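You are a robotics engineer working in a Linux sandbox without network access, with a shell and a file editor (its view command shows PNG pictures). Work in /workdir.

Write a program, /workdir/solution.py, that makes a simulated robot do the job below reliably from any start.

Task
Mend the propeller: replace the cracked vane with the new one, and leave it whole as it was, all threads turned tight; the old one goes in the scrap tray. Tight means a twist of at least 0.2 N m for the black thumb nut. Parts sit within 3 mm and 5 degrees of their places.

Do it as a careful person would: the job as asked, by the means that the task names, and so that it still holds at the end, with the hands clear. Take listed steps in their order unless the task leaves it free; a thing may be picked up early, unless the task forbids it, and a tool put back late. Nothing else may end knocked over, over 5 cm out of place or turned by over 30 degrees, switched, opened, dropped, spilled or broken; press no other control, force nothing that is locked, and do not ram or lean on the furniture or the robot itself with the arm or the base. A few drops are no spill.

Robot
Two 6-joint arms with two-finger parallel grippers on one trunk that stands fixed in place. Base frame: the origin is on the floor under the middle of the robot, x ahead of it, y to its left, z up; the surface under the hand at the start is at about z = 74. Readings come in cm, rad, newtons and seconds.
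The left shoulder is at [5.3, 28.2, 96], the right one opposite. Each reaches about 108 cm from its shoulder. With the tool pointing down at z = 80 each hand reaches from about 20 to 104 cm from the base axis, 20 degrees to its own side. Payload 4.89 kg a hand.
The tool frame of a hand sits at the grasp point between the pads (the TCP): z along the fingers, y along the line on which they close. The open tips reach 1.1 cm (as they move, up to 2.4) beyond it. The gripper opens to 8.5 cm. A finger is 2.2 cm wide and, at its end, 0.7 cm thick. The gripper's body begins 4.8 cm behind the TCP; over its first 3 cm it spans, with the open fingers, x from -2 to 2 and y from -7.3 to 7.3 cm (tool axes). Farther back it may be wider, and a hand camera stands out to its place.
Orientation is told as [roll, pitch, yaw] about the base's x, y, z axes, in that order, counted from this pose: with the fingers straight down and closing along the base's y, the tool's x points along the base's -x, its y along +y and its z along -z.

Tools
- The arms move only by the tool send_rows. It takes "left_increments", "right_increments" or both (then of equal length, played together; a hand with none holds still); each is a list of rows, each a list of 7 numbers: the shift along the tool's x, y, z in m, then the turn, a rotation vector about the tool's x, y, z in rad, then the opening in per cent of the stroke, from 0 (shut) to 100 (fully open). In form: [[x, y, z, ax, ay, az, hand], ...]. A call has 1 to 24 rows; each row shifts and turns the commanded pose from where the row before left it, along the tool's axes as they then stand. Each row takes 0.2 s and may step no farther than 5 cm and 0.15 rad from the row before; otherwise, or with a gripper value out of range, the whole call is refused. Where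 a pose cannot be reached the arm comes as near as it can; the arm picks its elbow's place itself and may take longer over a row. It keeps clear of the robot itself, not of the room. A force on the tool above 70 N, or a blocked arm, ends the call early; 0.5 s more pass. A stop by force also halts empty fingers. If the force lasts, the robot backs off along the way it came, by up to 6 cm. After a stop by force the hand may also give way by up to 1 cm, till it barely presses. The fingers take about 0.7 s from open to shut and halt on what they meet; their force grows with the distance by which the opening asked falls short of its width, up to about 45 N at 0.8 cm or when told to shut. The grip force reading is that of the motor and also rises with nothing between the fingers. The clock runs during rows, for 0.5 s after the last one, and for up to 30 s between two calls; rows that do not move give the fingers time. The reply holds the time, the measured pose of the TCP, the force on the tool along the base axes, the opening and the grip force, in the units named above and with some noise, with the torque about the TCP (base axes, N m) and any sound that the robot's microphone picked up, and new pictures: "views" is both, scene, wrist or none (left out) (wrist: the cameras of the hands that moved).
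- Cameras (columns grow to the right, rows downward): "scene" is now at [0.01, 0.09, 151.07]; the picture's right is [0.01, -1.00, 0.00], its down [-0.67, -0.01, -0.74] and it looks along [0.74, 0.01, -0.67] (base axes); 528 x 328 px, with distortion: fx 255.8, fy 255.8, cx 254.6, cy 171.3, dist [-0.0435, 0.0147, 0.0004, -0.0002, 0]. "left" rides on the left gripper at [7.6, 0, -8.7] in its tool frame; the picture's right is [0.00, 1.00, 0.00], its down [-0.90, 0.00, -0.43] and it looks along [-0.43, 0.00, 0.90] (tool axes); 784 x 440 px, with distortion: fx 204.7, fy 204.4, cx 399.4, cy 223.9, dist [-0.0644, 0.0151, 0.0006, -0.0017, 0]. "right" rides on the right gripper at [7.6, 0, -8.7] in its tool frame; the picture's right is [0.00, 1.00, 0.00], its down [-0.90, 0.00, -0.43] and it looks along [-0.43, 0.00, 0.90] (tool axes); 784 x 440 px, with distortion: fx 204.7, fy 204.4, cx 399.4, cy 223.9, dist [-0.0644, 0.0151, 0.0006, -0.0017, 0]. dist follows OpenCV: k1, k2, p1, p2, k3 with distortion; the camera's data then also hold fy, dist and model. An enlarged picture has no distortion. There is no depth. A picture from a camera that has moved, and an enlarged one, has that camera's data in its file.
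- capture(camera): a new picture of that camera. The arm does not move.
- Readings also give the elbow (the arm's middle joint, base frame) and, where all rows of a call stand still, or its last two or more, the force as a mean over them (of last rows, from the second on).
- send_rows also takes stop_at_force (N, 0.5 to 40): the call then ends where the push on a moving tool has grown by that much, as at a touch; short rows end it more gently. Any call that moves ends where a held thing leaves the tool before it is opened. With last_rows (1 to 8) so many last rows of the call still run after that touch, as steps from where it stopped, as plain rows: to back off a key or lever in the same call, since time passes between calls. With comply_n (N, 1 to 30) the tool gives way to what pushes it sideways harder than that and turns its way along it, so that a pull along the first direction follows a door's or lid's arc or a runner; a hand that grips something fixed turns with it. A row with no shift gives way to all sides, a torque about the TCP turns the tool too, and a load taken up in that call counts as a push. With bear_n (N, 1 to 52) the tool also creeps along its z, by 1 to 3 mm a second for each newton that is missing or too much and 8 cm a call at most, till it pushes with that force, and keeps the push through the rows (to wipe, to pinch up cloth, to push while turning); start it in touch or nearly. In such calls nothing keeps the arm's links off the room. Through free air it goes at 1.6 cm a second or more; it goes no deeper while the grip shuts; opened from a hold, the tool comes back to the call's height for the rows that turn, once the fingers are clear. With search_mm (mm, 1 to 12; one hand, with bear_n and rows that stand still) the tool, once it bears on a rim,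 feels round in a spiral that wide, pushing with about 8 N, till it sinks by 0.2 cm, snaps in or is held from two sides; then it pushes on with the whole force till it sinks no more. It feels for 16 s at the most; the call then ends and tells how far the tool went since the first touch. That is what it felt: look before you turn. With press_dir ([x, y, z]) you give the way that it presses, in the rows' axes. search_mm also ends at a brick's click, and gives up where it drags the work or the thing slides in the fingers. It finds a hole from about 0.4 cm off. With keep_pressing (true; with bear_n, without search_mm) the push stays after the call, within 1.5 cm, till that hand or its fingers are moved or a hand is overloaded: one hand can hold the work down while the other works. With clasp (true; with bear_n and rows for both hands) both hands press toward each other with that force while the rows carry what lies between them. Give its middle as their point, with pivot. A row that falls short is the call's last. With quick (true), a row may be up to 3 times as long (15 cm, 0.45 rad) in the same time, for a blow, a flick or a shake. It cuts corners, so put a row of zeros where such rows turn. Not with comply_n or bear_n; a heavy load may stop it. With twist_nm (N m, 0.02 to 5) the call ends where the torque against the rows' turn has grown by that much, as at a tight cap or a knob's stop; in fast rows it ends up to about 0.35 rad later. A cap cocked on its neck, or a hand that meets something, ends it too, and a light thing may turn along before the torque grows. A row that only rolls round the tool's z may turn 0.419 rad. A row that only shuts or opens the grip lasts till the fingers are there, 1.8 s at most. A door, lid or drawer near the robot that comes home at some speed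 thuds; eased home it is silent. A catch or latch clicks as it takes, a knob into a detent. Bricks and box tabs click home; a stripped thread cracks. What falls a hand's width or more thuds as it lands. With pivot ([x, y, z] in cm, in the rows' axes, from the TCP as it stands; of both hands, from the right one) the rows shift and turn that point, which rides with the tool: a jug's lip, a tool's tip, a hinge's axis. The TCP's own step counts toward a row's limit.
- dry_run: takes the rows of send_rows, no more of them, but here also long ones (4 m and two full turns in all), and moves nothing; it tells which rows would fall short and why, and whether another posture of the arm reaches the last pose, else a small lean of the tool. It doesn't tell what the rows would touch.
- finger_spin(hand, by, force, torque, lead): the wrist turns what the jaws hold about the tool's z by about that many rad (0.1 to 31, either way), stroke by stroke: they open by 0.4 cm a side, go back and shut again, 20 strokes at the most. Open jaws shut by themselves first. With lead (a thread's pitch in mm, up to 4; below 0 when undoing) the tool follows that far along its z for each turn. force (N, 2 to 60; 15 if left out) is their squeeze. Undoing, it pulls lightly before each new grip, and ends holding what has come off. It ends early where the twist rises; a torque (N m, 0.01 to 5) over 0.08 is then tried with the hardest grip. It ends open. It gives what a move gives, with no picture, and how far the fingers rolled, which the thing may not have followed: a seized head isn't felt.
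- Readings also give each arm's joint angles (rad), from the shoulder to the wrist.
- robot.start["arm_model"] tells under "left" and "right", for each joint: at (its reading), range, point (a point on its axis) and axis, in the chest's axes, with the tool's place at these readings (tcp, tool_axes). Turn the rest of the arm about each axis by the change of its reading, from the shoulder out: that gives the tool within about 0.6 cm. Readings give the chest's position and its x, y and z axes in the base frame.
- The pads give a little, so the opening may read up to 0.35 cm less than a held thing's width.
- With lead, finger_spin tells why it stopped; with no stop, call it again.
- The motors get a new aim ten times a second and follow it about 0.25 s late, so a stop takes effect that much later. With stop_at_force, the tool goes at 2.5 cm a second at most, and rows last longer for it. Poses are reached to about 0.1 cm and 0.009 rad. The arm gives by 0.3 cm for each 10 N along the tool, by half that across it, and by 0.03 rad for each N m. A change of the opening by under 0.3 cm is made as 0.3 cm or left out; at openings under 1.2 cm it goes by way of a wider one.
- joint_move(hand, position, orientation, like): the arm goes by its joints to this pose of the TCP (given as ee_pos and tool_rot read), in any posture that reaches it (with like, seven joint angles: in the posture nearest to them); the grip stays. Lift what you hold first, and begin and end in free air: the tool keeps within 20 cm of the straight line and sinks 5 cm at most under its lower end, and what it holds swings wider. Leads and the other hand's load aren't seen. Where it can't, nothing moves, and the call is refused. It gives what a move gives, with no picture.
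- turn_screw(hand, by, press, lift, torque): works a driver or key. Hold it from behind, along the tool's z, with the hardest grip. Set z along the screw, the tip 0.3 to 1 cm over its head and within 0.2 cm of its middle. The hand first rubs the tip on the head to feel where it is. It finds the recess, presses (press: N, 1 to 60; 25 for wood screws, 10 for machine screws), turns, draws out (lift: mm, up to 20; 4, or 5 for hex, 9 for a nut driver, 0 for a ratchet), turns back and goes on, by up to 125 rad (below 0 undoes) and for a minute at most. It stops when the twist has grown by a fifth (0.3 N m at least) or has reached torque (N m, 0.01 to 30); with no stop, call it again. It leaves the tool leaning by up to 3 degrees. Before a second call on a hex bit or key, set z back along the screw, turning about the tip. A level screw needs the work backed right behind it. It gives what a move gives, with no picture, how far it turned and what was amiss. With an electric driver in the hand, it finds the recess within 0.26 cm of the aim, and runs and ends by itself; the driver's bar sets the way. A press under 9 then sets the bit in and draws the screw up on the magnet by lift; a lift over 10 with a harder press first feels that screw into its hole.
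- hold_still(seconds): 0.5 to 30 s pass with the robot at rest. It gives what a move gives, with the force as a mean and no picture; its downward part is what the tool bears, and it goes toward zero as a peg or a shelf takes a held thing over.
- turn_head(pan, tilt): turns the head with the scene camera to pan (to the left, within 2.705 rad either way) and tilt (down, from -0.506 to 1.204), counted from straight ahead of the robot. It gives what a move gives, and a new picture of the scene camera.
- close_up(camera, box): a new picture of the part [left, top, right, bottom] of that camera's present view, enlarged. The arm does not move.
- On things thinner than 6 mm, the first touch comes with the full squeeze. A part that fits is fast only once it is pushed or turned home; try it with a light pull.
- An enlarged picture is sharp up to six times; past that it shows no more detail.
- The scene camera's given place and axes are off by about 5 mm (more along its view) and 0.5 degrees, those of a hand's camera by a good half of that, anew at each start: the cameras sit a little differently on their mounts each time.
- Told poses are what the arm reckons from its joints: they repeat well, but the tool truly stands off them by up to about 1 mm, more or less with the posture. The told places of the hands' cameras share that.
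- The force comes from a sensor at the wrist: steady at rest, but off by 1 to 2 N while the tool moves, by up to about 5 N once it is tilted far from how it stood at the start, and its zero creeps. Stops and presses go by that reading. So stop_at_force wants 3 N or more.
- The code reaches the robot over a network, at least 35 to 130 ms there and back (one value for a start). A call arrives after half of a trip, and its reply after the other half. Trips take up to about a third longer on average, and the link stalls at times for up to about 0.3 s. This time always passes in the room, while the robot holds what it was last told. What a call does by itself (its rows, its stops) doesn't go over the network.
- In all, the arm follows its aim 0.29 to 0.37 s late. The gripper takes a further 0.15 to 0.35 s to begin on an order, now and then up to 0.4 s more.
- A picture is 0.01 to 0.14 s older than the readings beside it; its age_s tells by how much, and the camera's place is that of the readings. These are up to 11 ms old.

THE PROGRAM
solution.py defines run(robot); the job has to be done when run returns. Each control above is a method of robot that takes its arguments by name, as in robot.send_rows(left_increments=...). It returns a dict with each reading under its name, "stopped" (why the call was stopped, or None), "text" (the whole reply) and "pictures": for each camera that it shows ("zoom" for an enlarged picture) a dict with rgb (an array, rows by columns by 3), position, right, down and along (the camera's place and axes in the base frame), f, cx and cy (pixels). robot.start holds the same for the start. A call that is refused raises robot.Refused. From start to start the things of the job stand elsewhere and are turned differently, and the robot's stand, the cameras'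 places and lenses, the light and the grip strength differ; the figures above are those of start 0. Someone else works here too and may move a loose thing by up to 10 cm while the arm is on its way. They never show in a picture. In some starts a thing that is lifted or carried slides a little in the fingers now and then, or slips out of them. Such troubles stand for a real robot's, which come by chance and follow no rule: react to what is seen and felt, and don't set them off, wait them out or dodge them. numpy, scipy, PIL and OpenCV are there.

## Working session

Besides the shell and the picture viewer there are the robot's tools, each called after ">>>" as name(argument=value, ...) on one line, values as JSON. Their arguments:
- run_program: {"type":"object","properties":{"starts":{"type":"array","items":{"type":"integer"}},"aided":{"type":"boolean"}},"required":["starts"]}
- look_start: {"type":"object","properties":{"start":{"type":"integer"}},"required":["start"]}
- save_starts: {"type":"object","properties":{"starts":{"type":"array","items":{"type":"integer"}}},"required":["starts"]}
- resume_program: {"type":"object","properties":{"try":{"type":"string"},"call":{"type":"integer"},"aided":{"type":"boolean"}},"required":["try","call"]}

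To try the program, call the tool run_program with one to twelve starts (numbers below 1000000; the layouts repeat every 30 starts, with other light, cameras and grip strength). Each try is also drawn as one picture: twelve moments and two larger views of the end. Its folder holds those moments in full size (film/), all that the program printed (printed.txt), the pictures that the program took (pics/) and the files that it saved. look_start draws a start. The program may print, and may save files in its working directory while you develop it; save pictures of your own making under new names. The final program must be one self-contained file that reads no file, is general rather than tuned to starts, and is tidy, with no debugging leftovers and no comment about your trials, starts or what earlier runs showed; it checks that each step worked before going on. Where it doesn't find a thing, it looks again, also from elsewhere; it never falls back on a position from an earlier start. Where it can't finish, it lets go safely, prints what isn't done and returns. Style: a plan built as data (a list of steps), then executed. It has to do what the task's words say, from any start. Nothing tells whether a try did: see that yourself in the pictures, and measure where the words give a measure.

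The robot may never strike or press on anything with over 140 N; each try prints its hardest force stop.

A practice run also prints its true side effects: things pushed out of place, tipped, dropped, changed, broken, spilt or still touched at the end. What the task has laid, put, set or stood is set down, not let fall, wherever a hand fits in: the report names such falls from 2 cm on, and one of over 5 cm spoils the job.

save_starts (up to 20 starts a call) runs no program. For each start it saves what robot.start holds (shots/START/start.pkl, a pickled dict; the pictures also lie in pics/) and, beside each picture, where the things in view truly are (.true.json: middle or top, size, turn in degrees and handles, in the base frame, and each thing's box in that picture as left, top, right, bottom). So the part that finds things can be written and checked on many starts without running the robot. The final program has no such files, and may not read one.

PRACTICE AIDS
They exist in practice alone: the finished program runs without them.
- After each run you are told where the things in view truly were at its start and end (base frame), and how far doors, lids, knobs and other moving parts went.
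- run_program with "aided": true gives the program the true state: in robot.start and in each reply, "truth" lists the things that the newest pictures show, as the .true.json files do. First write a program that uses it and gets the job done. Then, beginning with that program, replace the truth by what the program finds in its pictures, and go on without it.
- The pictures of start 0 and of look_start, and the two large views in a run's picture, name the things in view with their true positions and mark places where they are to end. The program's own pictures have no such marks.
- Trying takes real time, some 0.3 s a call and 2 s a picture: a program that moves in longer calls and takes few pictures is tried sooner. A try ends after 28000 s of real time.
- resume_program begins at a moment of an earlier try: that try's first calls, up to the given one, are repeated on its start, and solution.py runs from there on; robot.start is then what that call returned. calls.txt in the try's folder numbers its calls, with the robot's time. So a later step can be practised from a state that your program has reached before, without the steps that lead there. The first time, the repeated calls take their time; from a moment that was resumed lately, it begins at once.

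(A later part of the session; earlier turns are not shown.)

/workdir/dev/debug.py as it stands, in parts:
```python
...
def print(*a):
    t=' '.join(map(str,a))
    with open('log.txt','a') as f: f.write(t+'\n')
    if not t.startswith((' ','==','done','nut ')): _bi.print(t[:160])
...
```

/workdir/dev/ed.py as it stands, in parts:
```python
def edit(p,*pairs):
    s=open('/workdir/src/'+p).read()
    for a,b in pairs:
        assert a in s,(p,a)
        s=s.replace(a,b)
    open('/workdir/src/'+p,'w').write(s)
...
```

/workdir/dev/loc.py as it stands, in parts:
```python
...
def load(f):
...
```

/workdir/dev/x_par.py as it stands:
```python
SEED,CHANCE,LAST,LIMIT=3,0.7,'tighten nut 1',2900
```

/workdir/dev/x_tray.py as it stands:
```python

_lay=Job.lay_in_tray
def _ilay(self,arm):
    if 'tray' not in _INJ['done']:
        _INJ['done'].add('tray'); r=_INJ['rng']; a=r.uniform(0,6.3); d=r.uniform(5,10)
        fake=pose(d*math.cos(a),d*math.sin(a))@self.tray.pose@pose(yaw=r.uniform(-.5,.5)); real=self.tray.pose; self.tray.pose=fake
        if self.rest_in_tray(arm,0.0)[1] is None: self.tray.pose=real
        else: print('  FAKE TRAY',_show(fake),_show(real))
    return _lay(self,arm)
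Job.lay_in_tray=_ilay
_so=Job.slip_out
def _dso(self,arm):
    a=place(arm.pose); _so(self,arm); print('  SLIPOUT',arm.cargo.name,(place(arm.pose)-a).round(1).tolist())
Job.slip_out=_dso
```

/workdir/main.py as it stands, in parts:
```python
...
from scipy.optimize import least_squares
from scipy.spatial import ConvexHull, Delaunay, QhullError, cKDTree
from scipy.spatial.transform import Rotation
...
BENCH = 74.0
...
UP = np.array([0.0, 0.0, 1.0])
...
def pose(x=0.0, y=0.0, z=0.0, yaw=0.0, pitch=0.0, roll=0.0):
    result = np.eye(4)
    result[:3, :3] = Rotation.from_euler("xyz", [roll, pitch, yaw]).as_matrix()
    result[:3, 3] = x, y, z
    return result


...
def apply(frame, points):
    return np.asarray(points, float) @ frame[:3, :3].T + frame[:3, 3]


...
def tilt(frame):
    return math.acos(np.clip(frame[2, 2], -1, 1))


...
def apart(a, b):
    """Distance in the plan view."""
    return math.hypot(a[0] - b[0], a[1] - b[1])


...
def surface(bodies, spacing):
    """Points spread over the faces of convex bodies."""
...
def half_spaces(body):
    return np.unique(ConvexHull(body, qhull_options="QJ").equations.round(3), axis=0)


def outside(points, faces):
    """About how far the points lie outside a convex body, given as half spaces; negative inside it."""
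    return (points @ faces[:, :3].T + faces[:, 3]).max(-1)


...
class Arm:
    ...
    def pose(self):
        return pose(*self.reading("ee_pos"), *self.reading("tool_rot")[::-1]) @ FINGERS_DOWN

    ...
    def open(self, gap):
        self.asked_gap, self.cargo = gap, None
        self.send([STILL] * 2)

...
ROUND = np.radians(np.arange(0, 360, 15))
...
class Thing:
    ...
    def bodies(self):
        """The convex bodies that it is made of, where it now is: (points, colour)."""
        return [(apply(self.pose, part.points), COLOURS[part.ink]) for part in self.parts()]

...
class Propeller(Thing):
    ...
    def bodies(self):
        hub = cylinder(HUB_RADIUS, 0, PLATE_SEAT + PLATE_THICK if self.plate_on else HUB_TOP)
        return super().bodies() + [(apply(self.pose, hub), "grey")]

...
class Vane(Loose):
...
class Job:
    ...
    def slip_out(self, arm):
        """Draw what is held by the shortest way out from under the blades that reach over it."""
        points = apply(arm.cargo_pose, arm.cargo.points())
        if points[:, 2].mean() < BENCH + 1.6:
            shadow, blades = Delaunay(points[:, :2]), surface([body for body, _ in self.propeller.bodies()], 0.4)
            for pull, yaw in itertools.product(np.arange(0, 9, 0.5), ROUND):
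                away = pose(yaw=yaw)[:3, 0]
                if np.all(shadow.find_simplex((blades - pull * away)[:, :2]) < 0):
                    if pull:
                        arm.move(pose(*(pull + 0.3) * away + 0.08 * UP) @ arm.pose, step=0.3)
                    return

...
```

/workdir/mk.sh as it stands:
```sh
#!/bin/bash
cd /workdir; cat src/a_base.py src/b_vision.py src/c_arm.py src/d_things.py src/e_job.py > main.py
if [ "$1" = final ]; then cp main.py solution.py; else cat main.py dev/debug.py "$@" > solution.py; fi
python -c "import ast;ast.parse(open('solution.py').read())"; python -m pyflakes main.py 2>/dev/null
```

```bash
cd /workdir; cat > dev/t20.py <<'EOF'
exec(open('/workdir/dev/loc.py').read())
for f in sorted(glob.glob('runs/03[456]_*/loc*.pkl')+glob.glob('runs/02[5-9]_*/loc*.pkl')):
    d=pickle.load(open(f,'rb'))
    th={'Nut':Nut,'Plate':Plate}[d['kind']]() if d['kind']!='Vane' else Vane(d['name'])
    th.socketed=False; th.pose=d['after']
    kn=d['known']; n=[i for i,(b,c) in enumerate(kn) if c=='red'][0]
    points=apply(th.pose,th.points())
    if points[:,2].mean()>=BENCH+1.6 or apart(kn[n-1][0].mean(0),th.centre)>24: continue
    blades=surface([b for b,c in kn[:n]],0.4)
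    sh=Delaunay(points[:,:2]); faces=half_spaces(np.r_[points+0.4*UP,points+9*UP]); out=[]
    for test in (lambda p:np.all(sh.find_simplex(p[:,:2])<0),lambda p:outside(p,faces).min()>0):
        t0=time.time()
        for pull,yaw in itertools.product(np.arange(0,9,0.5),ROUND):
            if test(blades-pull*pose(yaw=yaw)[:3,0]): out.append((float(pull),round(np.degrees(yaw)),round(time.time()-t0,1))); break
        else: out.append(None)
    if out[0] is None or out[0][0]: print(f[5:-4],d['kind'],'t%.0f z%.1f r%.1f'%(np.degrees(tilt(th.pose)),points[:,2].mean()-BENCH,apart(kn[n-1][0].mean(0),th.centre)),out)
EOF
python dev/t20.py
```

```text
025_start12/loc085 Nut t106 z1.6 r11.8 [(2.0, 90, 0.0), (2.0, 90, 0.7)]
025_start19/loc161 Nut t51 z1.5 r4.9 [(2.5, 165, 0.0), (2.5, 165, 1.0)]
026_start11/loc170 Nut t0 z1.5 r8.6 [(0.5, 0, 0.0), (0.0, 0, 0.0)]
026_start12/loc089 Nut t90 z1.2 r8.3 [(0.5, 0, 0.0), (0.0, 0, 0.0)]
026_start19/loc087 Nut t72 z1.2 r16.0 [(0.5, 0, 0.0), (0.5, 0, 0.2)]
026_start21/loc571 Plate t0 z0.3 r17.0 [(0.5, 0, 0.0), (0.0, 0, 0.0)]
027_start11/loc171 Nut t0 z1.6 r8.8 [(0.5, 0, 0.0), (0.0, 0, 0.0)]
027_start11/loc314 Plate t13 z1.5 r15.7 [(1.5, 165, 0.0), (0.0, 0, 0.0)]
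027_start11/loc439 Vane t22 z0.8 r11.5 [(8.0, 45, 0.1), (7.5, 30, 0.5)]
027_start11/loc464 Vane t22 z0.8 r12.5 [(7.5, 30, 0.1), (6.5, 15, 0.3)]
027_start11/loc496 Vane t26 z1.0 r10.9 [(8.5, 45, 0.1), (7.5, 45, 0.4)]
027_start11/loc624 Vane t22 z0.8 r10.9 [(8.0, 45, 0.1), (8.0, 30, 0.4)]
027_start12/loc487 Vane t22 z0.8 r8.5 [(2.0, 270, 0.0), (2.0, 270, 0.2)]
027_start14/loc504 Vane t22 z0.8 r20.0 [(0.5, 120, 0.0), (0.5, 120, 0.1)]
027_start14/loc520 Vane t22 z0.8 r19.9 [(0.5, 135, 0.0), (0.5, 150, 0.1)]
027_start14/loc536 Vane t23 z0.8 r19.9 [(0.5, 105, 0.0), (0.5, 105, 0.1)]
027_start14/loc552 Vane t22 z0.8 r20.0 [(0.5, 120, 0.0), (0.5, 120, 0.1)]
027_start14/loc568 Vane t22 z0.8 r19.9 [(1.0, 90, 0.0), (1.0, 90, 0.1)]
027_start14/loc584 Vane t23 z0.8 r19.9 [(0.5, 105, 0.0), (0.5, 105, 0.1)]
027_start14/loc601 Vane t22 z0.8 r20.0 [(0.5, 120, 0.0), (0.5, 120, 0.1)]
027_start16/loc613 Vane t4 z1.4 r6.7 [(3.0, 240, 0.0), (3.0, 240, 0.2)]
027_start16/loc639 Vane t4 z1.4 r6.6 [(3.0, 240, 0.0), (3.0, 240, 0.2)]
027_start16/loc665 Vane t5 z1.4 r6.6 [(3.0, 240, 0.0), (3.0, 240, 0.2)]
027_start16/loc691 Vane t4 z1.4 r6.6 [(3.0, 240, 0.0), (3.0, 240, 0.2)]
027_start16/loc717 Vane t4 z1.4 r6.6 [(3.0, 240, 0.0), (3.0, 240, 0.2)]
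027_start16/loc733 Vane t5 z1.4 r6.6 [(3.0, 240, 0.0), (3.0, 240, 0.2)]
027_start16/loc749 Vane t4 z1.4 r6.6 [(3.0, 240, 0.0), (3.0, 240, 0.2)]
027_start16/loc765 Vane t4 z1.4 r6.6 [(3.0, 240, 0.0), (3.0, 240, 0.2)]
027_start16/loc781 Vane t5 z1.4 r6.6 [(3.0, 240, 0.0), (3.0, 240, 0.2)]
027_start16/loc806 Vane t22 z0.8 r6.6 [(3.0, 240, 0.0), (3.0, 240, 0.2)]
027_start16/loc831 Vane t5 z1.4 r6.6 [(3.0, 240, 0.0), (3.0, 240, 0.2)]
027_start21/loc427 Vane t16 z0.9 r14.6 [(2.0, 195, 0.0), (0.0, 0, 0.0)]
027_start22/loc085 Nut t91 z1.3 r11.3 [(1.5, 90, 0.0), (1.5, 90, 0.4)]
027_start22/loc438 Plate t14 z1.6 r11.4 [(6.5, 195, 0.1), (0.0, 0, 0.0)]
027_start24/loc335 Plate t12 z1.3 r19.0 [(1.0, 285, 0.0), (0.0, 0, 0.0)]
027_start24/loc495 Vane t22 z0.8 r14.3 [(0.5, 105, 0.0), (0.0, 0, 0.0)]
027_start25/loc169 Nut t30 z1.5 r6.6 [(1.0, 30, 0.0), (0.0, 0, 0.0)]
027_start25/loc196 Nut t90 z1.2 r8.1 [(1.0, 180, 0.0), (1.0, 165, 0.3)]
027_start25/loc447 Vane t18 z0.9 r14.0 [(2.0, 0, 0.0), (0.0, 0, 0.0)]
027_start25/loc721 Nut t72 z1.2 r7.7 [(1.0, 0, 0.0), (1.0, 0, 0.3)]
027_start25/loc827 Nut t1 z1.5 r11.5 [(0.5, 0, 0.0), (0.0, 0, 0.0)]
034_start13/loc093 Nut t0 z1.5 r13.7 [(0.5, 90, 0.0), (0.0, 0, 0.0)]
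034_start13/loc208 Nut t89 z1.2 r11.2 [(1.0, 0, 0.0), (1.0, 0, 0.3)]
034_start13/loc407 Vane t44 z1.2 r18.2 [(3.5, 180, 0.0), (0.0, 0, 0.0)]
034_start13/loc490 Plate t12 z1.3 r18.5 [(2.0, 105, 0.0), (0.0, 0, 0.0)]
034_start144/loc528 Nut t74 z1.2 r11.1 [(1.5, 0, 0.0), (1.5, 0, 0.3)]
034_start21/loc120 Nut t72 z1.2 r10.4 [(1.0, 270, 0.0), (1.0, 270, 0.3)]
034_start21/loc270 Vane t22 z0.8 r12.9 [(0.5, 45, 0.0), (0.0, 0, 0.0)]
034_start21/loc372 Plate t0 z0.3 r0.0 [None, None]
034_start21/loc461 Nut t90 z1.2 r10.7 [(0.5, 0, 0.0), (0.5, 0, 0.2)]
034_start21/loc597 Nut t73 z1.2 r13.8 [(0.5, 0, 0.0), (0.5, 0, 0.2)]
034_start3/loc085 Nut t180 z0.7 r11.6 [(0.5, 0, 0.0), (0.5, 0, 0.2)]
034_start3/loc671 Nut t179 z0.8 r9.4 [(0.5, 285, 0.0), (0.5, 285, 0.2)]
035_start17/loc315 Vane t42 z1.2 r19.6 [(4.0, 60, 0.0), (0.0, 0, 0.0)]
035_start17/loc427 Vane t22 z0.8 r16.4 [(0.5, 150, 0.0), (0.0, 0, 0.0)]
035_start17/loc695 Nut t91 z1.2 r7.7 [(1.0, 0, 0.0), (0.5, 300, 0.3)]
035_start17/loc836 Nut t71 z1.2 r11.7 [(0.5, 0, 0.0), (0.5, 0, 0.2)]
035_start17/loc864 Nut t73 z1.1 r10.4 [(1.0, 0, 0.0), (1.0, 0, 0.3)]
035_start24/loc728 Nut t73 z1.2 r13.5 [(1.0, 300, 0.0), (1.0, 300, 0.4)]
035_start28/loc533 Plate t0 z0.3 r0.1 [None, None]
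035_start28/loc549 Plate t0 z0.3 r0.1 [None, None]
035_start5/loc151 Nut t0 z1.5 r7.1 [(0.5, 150, 0.0), (0.0, 0, 0.0)]
035_start5/loc347 Vane t22 z0.8 r11.7 [(0.5, 120, 0.0), (0.0, 0, 0.0)]
035_start9/loc226 Nut t0 z1.5 r13.4 [(0.5, 0, 0.0), (0.5, 0, 0.1)]
036_start11/loc164 Plate t11 z1.3 r12.1 [(5.5, 90, 0.1), (0.0, 0, 0.0)]
036_start2/loc335 Plate t11 z1.3 r11.2 [(6.5, 210, 0.1), (1.0, 240, 0.1)]
036_start2/loc395 Plate t14 z1.5 r10.7 [(7.0, 195, 0.1), (0.5, 270, 0.1)]
036_start2/loc474 Plate t14 z1.5 r10.7 [(7.0, 195, 0.1), (0.5, 255, 0.1)]
036_start28/loc412 Plate t12 z1.4 r11.7 [(6.0, 60, 0.1), (0.0, 0, 0.0)]
036_start7/loc166 Plate t13 z1.5 r10.8 [(7.0, 90, 0.1), (1.0, 105, 0.1)]
036_start7/loc375 Plate t14 z1.5 r10.9 [(7.0, 75, 0.1), (0.0, 0, 0.0)]
```

```bash
cd /workdir; cat > /tmp/e3.py <<'EOF'
exec(open('dev/ed.py').read())
edit('e_job.py',
('''            shadow, blades = Delaunay(points[:, :2]), surface([body for body, _ in self.propeller.bodies()], 0.4)
''','''            way_up = half_spaces(np.r_[points + 0.4 * UP, points + 9 * UP])
            blades = surface([body for body, _ in self.propeller.bodies()], 0.4)
            blades = blades[outside(blades, way_up) < 9]
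'''),
('''                if np.all(shadow.find_simplex((blades - pull * away)[:, :2]) < 0):
''','''                if np.all(outside(blades - pull * away, way_up) > 0):
'''))
edit('a_base.py',('ConvexHull, Delaunay, QhullError','ConvexHull, QhullError'))
EOF
python /tmp/e3.py; grep -n Delaunay src/*.py; sed -i 's/^SEED.*/SEED,CHANCE,LAST,LIMIT=11,0.7,"tighten nut 1",2900/' dev/x_par.py; ./mk.sh dev/x_par.py dev/inject.py dev/x_tray.py; awk 'length>120' main.py
```

```text
(no output)
```

>>> run_program(starts=[158,21,4,12,16], aided=true)

```text
start 158: the program ran to its end; ended at 1504 s after 644 calls; force stops 0; side effects: none; picture: runs/037_start158/film.png
truly, at the start (base frame, cm): propeller hub middle [88.5, -28.1, 76.3], turned -34.0 degrees; vane middle [95.8, -32.9, 75.5], turned -33.0 degrees; vane middle [96.3, -24.2, 75.5], turned 26.0 degrees; vane middle [89.0, -19.3, 75.5], turned 87.0 degrees; vane middle [81.1, -23.2, 75.5], turned 146.0 degrees; vane middle [80.6, -32.0, 75.5], turned -154.0 degrees; vane middle [86.3, -50.5, 75.4], turned 0.0 degrees; clamp plate middle [88.5, -28.1, 77.2], turned -34.0 degrees; black thumb nut middle [92.3, -28.3, 78.0], turned -34.0 degrees; black thumb nut middle [86.8, -24.7, 78.0], turned -34.0 degrees; black thumb nut middle [86.4, -31.3, 78.0], turned -34.0 degrees; cracked vane middle [87.9, -36.9, 75.5], turned -94.0 degrees; scrap tray top [88.4, 18.4, 74.4], turned -113.0 degrees
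truly, at the end (base frame, cm): propeller hub middle [88.3, -27.9, 76.3], turned -31.0 degrees; vane middle [95.8, -32.4, 75.5], turned -31.0 degrees; vane middle [96.0, -23.7, 75.5], turned 29.0 degrees; vane middle [88.4, -19.1, 75.5], turned 89.0 degrees; vane middle [80.7, -23.4, 75.5], turned 149.0 degrees; vane middle [80.6, -32.2, 75.5], turned -151.0 degrees; vane middle [88.1, -36.8, 75.5], turned -91.0 degrees; clamp plate middle [88.3, -27.9, 77.2], turned -31.0 degrees; black thumb nut middle [86.4, -24.6, 78.0], turned 63.0 degrees; black thumb nut middle [86.4, -31.2, 78.0], turned 131.0 degrees; black thumb nut middle [92.1, -28.0, 78.0], turned 152.0 degrees; cracked vane middle [88.4, 18.1, 75.1], turned 159.0 degrees; scrap tray top [88.4, 18.4, 74.4], turned -113.0 degrees
INJECT thumb nut r=3.8
take off nut 1: the thumb nut slipped out of the fingers
INJECT thumb nut r=4.1
take off nut 2: the thumb nut slipped out of the fingers
INJECT cracked vane r=4.2
put the cracked vane in the scrap tray: the cracked vane slipped out of the fingers
INJECT thumb nut r=5.4
put nut 1 on its stud: the thumb nut slipped out of the fingers
Not done: tighten nut 1; tighten nut 2; tighten nut 3; check that nut 1 is still tight; check that nut 2 is still tight; check that nut 3 is still tight; releas

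start 21: the program ran to its end; ended at 1733 s after 783 calls; force stops 0; side effects: none; picture: runs/037_start21/film.png
truly, at the start (base frame, cm): propeller hub middle [90.5, -19.1, 76.3], turned -104.0 degrees; vane middle [88.4, -27.6, 75.5], turned -104.0 degrees; vane middle [96.9, -25.2, 75.5], turned -44.0 degrees; vane middle [99.0, -16.7, 75.5], turned 16.0 degrees; vane middle [92.7, -10.6, 75.5], turned 76.0 degrees; vane middle [84.2, -13.0, 75.5], turned 136.0 degrees; vane middle [86.3, -40.5, 75.4], turned 0.0 degrees; clamp plate middle [90.5, -19.1, 77.2], turned -104.0 degrees; black thumb nut middle [91.6, -22.7, 78.0], turned -104.0 degrees; black thumb nut middle [86.8, -18.2, 78.0], turned -104.0 degrees; cracked vane middle [82.1, -21.5, 75.5], turned -164.0 degrees; scrap tray top [92.7, 14.0, 74.4], turned 169.0 degrees; scrap tray middle [92.7, 14.0, 75.7], turned 169.0 degrees
truly, at the end (base frame, cm): propeller hub middle [88.7, -20.0, 76.3], turned -108.0 degrees; vane middle [85.9, -28.4, 75.5], turned -108.0 degrees; vane middle [94.5, -26.6, 75.5], turned -49.0 degrees; vane middle [97.3, -18.3, 75.5], turned 11.0 degrees; vane middle [91.5, -11.7, 75.5], turned 71.0 degrees; vane middle [82.8, -13.4, 75.5], turned 131.0 degrees; vane middle [80.0, -21.8, 75.5], turned -169.0 degrees; clamp plate middle [88.6, -20.0, 77.2], turned -107.0 degrees; black thumb nut middle [89.4, -23.7, 78.0], turned -14.0 degrees; black thumb nut middle [85.0, -18.8, 78.0], turned 82.0 degrees; black thumb nut middle [91.5, -17.5, 78.0], turned 163.0 degrees; cracked vane middle [92.6, 14.1, 75.1], turned -124.0 degrees; scrap tray top [92.7, 14.0, 74.4], turned 169.0 degrees
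INJECT thumb nut r=2.8
take off nut 1: the thumb nut slipped out of the fingers
INJECT clamp plate r=16.0
take off the clamp plate: the clamp plate slipped out of the fingers
INJECT clamp plate r=7.2
put the clamp plate back: the clamp plate slipped out of the fingers
INJECT thumb nut r=4.8
put nut 1 on its stud: the thumb nut slipped out of the fingers
put nut 1 on its stud: the thumb nut does not come free
INJECT thumb nut r=3.8
put nut 2 on its stud: the thumb nut slipped out of the fingers
INJECT thumb nut r=14.1
put nut 3 on its stud: the thumb nut slipped out of the fingers
Not done: tighten nut 1; tighten nut 2; tighten nut 3; check that nut 1 is still tight; check that nut 2 is still tight; check that nut 3 is still tight; releas

start 4: the program ran to its end; ended at 2055 s after 930 calls; force stops 0; side effects: none; picture: runs/037_start4/film.png
truly, at the start (base frame, cm): propeller hub middle [79.8, -3.5, 76.3], turned -42.0 degrees; vane middle [86.4, -9.4, 75.5], turned -42.0 degrees; vane middle [88.2, -0.8, 75.5], turned 18.0 degrees; vane middle [81.6, 5.1, 75.5], turned 78.0 degrees; vane middle [73.3, 2.4, 75.5], turned 138.0 degrees; vane middle [71.5, -6.2, 75.5], turned -162.0 degrees; vane middle [81.3, -35.5, 75.4], turned 0.0 degrees; clamp plate middle [79.8, -3.5, 77.2], turned -42.0 degrees; black thumb nut middle [83.5, -4.3, 78.0], turned -42.0 degrees; black thumb nut middle [78.6, 0.1, 78.0], turned -42.0 degrees; black thumb nut middle [77.3, -6.3, 78.0], turned -42.0 degrees; cracked vane middle [78.0, -12.1, 75.5], turned -102.0 degrees; scrap tray top [80.1, 26.3, 74.4], turned -55.0 degrees; scrap tray middle [80.1, 26.3, 75.7], turned -55.0 degrees
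truly, at the end (base frame, cm): propeller hub middle [80.3, -3.3, 76.3], turned -43.0 degrees; vane middle [86.7, -9.3, 75.5], turned -44.0 degrees; vane middle [88.8, -0.8, 75.5], turned 16.0 degrees; vane middle [82.4, 5.3, 75.5], turned 76.0 degrees; vane middle [74.0, 2.8, 75.5], turned 136.0 degrees; vane middle [71.9, -5.7, 75.5], turned -164.0 degrees; vane middle [78.2, -11.8, 75.5], turned -104.0 degrees; clamp plate middle [80.3, -3.3, 77.2], turned -42.0 degrees; black thumb nut middle [84.1, -4.1, 78.0], turned 137.0 degrees; black thumb nut middle [79.2, 0.4, 78.0], turned 14.0 degrees; black thumb nut middle [77.8, -6.1, 78.0], turned -146.0 degrees; cracked vane middle [80.2, 26.3, 75.1], turned -144.0 degrees; scrap tray top [80.1, 26.3, 74.4], turned -55.0 degrees; scrap tray middle [80.1, 26.3, 75.7], turned -55.0 degrees
INJECT thumb nut r=7.0
take off nut 2: the thumb nut slipped out of the fingers
INJECT thumb nut r=6.1
take off nut 3: the thumb nut slipped out of the fingers
INJECT clamp plate r=16.3
take off the clamp plate: the clamp plate slipped out of the fingers
INJECT cracked vane r=18.9
put the cracked vane in the scrap tray: the cracked vane slipped out of the fingers
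INJECT new vane r=27.8
fit the new vane: the new vane slipped out of the fingers
INJECT clamp plate r=4.4
put the clamp plate back: the clamp plate slipped out of the fingers
INJECT thumb nut r=5.6
put nut 2 on its stud: the thumb nut slipped out of the fingers
INJECT thumb nut r=3.8
put nut 3 on its stud: the thumb nut slipped out of the fingers
Not done: tighten nut 1; tighten nut 2; tighten nut 3; check that nut 1 is still tight; check that nut 2 is still tight; check that nut 3 is still tight; releas

start 12: the program ran to its end; ended at 1913 s after 847 calls; force stops 0; side effects: none; picture: runs/037_start12/film.png
truly, at the start (base frame, cm): propeller hub middle [84.2, 5.2, 76.3], turned -59.0 degrees; vane middle [88.8, -2.4, 75.5], turned -59.0 degrees; vane middle [93.0, 5.3, 75.5], turned 1.0 degrees; vane middle [88.5, 12.9, 75.5], turned 61.0 degrees; vane middle [79.7, 12.7, 75.5], turned 121.0 degrees; vane middle [75.4, 5.1, 75.5], turned -179.0 degrees; vane middle [86.3, -35.5, 75.4], turned 0.0 degrees; clamp plate middle [84.2, 5.2, 77.2], turned -59.0 degrees; black thumb nut middle [87.6, 3.3, 78.0], turned -59.0 degrees; black thumb nut middle [84.2, 9.0, 78.0], turned -59.0 degrees; black thumb nut middle [81.0, 3.2, 78.0], turned -59.0 degrees; cracked vane middle [80.0, -2.5, 75.5], turned -119.0 degrees; scrap tray top [83.2, 38.7, 74.4], turned -90.0 degrees; scrap tray middle [83.2, 38.7, 75.7], turned -90.0 degrees
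truly, at the end (base frame, cm): propeller hub middle [83.8, 5.3, 76.3], turned -63.0 degrees; vane middle [87.7, -2.6, 75.5], turned -64.0 degrees; vane middle [92.7, 4.8, 75.5], turned -4.0 degrees; vane middle [88.8, 12.6, 75.5], turned 55.0 degrees; vane middle [79.8, 13.2, 75.5], turned 117.0 degrees; vane middle [74.9, 5.8, 75.5], turned 177.0 degrees; vane middle [78.9, -2.0, 75.5], turned -124.0 degrees; clamp plate middle [83.9, 5.3, 77.3], turned -63.0 degrees; black thumb nut middle [84.0, 9.1, 78.0], turned 0.0 degrees; black thumb nut middle [80.4, 3.6, 78.0], turned -27.0 degrees; black thumb nut middle [87.0, 3.2, 78.1], turned 129.0 degrees; cracked vane middle [82.7, 38.7, 75.1], turned 0.0 degrees; scrap tray top [83.2, 38.7, 74.4], turned -90.0 degrees; scrap tray middle [83.2, 38.7, 75.7], turned -90.0 degrees
INJECT thumb nut r=2.5
take off nut 1: the thumb nut slipped out of the fingers
INJECT thumb nut r=13.5
take off nut 2: the thumb nut slipped out of the fingers
INJECT thumb nut r=14.8
take off nut 3: the thumb nut slipped out of the fingers
INJECT clamp plate r=16.2
put the clamp plate back: the clamp plate slipped out of the fingers
INJECT thumb nut r=4.4
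put nut 1 on its stud: the thumb nut slipped out of the fingers
INJECT thumb nut r=3.8
put nut 2 on its stud: the thumb nut slipped out of the fingers
INJECT thumb nut r=6.0
put nut 3 on its stud: the thumb nut slipped out of the fingers
Not done: tighten nut 1; tighten nut 2; tighten nut 3; check that nut 1 is still tight; check that nut 2 is still tight; check that nut 3 is still tight; releas

start 16: the program ran to its end; ended at 1640 s after 753 calls; force stops 0; side effects: none; picture: runs/037_start16/film.png
truly, at the start (base frame, cm): propeller hub middle [83.8, 4.6, 76.3], turned -33.0 degrees; vane middle [91.2, -0.3, 75.5], turned -33.0 degrees; vane middle [91.7, 8.5, 75.5], turned 27.0 degrees; vane middle [84.3, 13.3, 75.5], turned 87.0 degrees; vane middle [76.4, 9.4, 75.5], turned 147.0 degrees; vane middle [75.9, 0.6, 75.5], turned -153.0 degrees; vane middle [81.3, -30.5, 75.4], turned 0.0 degrees; clamp plate middle [83.8, 4.5, 77.2], turned -33.0 degrees; black thumb nut middle [87.6, 4.3, 78.0], turned -33.0 degrees; black thumb nut middle [82.1, 8.0, 78.0], turned -33.0 degrees; black thumb nut middle [81.7, 1.4, 78.0], turned -33.0 degrees; cracked vane middle [83.3, -4.2, 75.5], turned -93.0 degrees; scrap tray top [78.4, 37.2, 74.4], turned -65.0 degrees
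truly, at the end (base frame, cm): propeller hub middle [84.6, 4.5, 76.3], turned -38.0 degrees; vane middle [91.4, -1.0, 75.5], turned -40.0 degrees; vane middle [92.8, 7.7, 75.5], turned 21.0 degrees; vane middle [86.0, 13.2, 75.5], turned 80.0 degrees; vane middle [77.7, 10.0, 75.5], turned 142.0 degrees; vane middle [76.5, 1.1, 75.5], turned -156.0 degrees; vane middle [83.2, -4.2, 75.5], turned -99.0 degrees; clamp plate middle [84.5, 4.5, 77.3], turned -38.0 degrees; black thumb nut middle [82.2, 1.6, 78.0], turned 154.0 degrees; black thumb nut middle [83.2, 8.1, 78.0], turned 154.0 degrees; black thumb nut middle [88.3, 4.0, 78.0], turned 4.0 degrees; cracked vane middle [78.4, 37.1, 75.1], turned 27.0 degrees; scrap tray top [78.4, 37.2, 74.4], turned -65.0 degrees; scrap tray middle [78.4, 37.2, 75.7], turned -65.0 degrees
INJECT thumb nut r=4.0
take off nut 1: the thumb nut slipped out of the fingers
INJECT thumb nut r=3.8
take off nut 2: the thumb nut slipped out of the fingers
INJECT thumb nut r=10.4
take off nut 3: the thumb nut slipped out of the fingers
INJECT clamp plate r=8.8
take off the clamp plate: the clamp plate slipped out of the fingers
INJECT cracked vane r=3.6
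put the cracked vane in the scrap tray: the cracked vane slipped out of the fingers
INJECT clamp plate r=5.8
put the clamp plate back: the clamp plate slipped out of the fingers
INJECT thumb nut r=4.5
put nut 1 on its stud: the thumb nut slipped out of the fingers
Not done: tighten nut 1; tighten nut 2; tighten nut 3; check that nut 1 is still tight; check that nut 2 is still tight; check that nut 3 is still tight; releas
```

```bash
cd /workdir; ./mk.sh final; rm -rf src_v5; cp -r src src_v5; cmp main.py solution.py && echo same; awk 'length>120' solution.py; grep -n -E "open\(|pickle|truth|INJ|import " solution.py | grep -v "arm.open\|def open\|worker.open"; wc -l solution.py; md5sum solution.py
```

```text
same
5:import functools
6:import itertools
7:import math
8:from collections import namedtuple
10:import cv2
11:import numpy as np
12:from scipy.ndimage import distance_transform_edt, gaussian_filter1d
13:from scipy.optimize import least_squares
14:from scipy.spatial import ConvexHull, QhullError, cKDTree
15:from scipy.spatial.transform import Rotation
2282 solution.py
e9fe2af6cda856a6935e269c83aea680  solution.py
```

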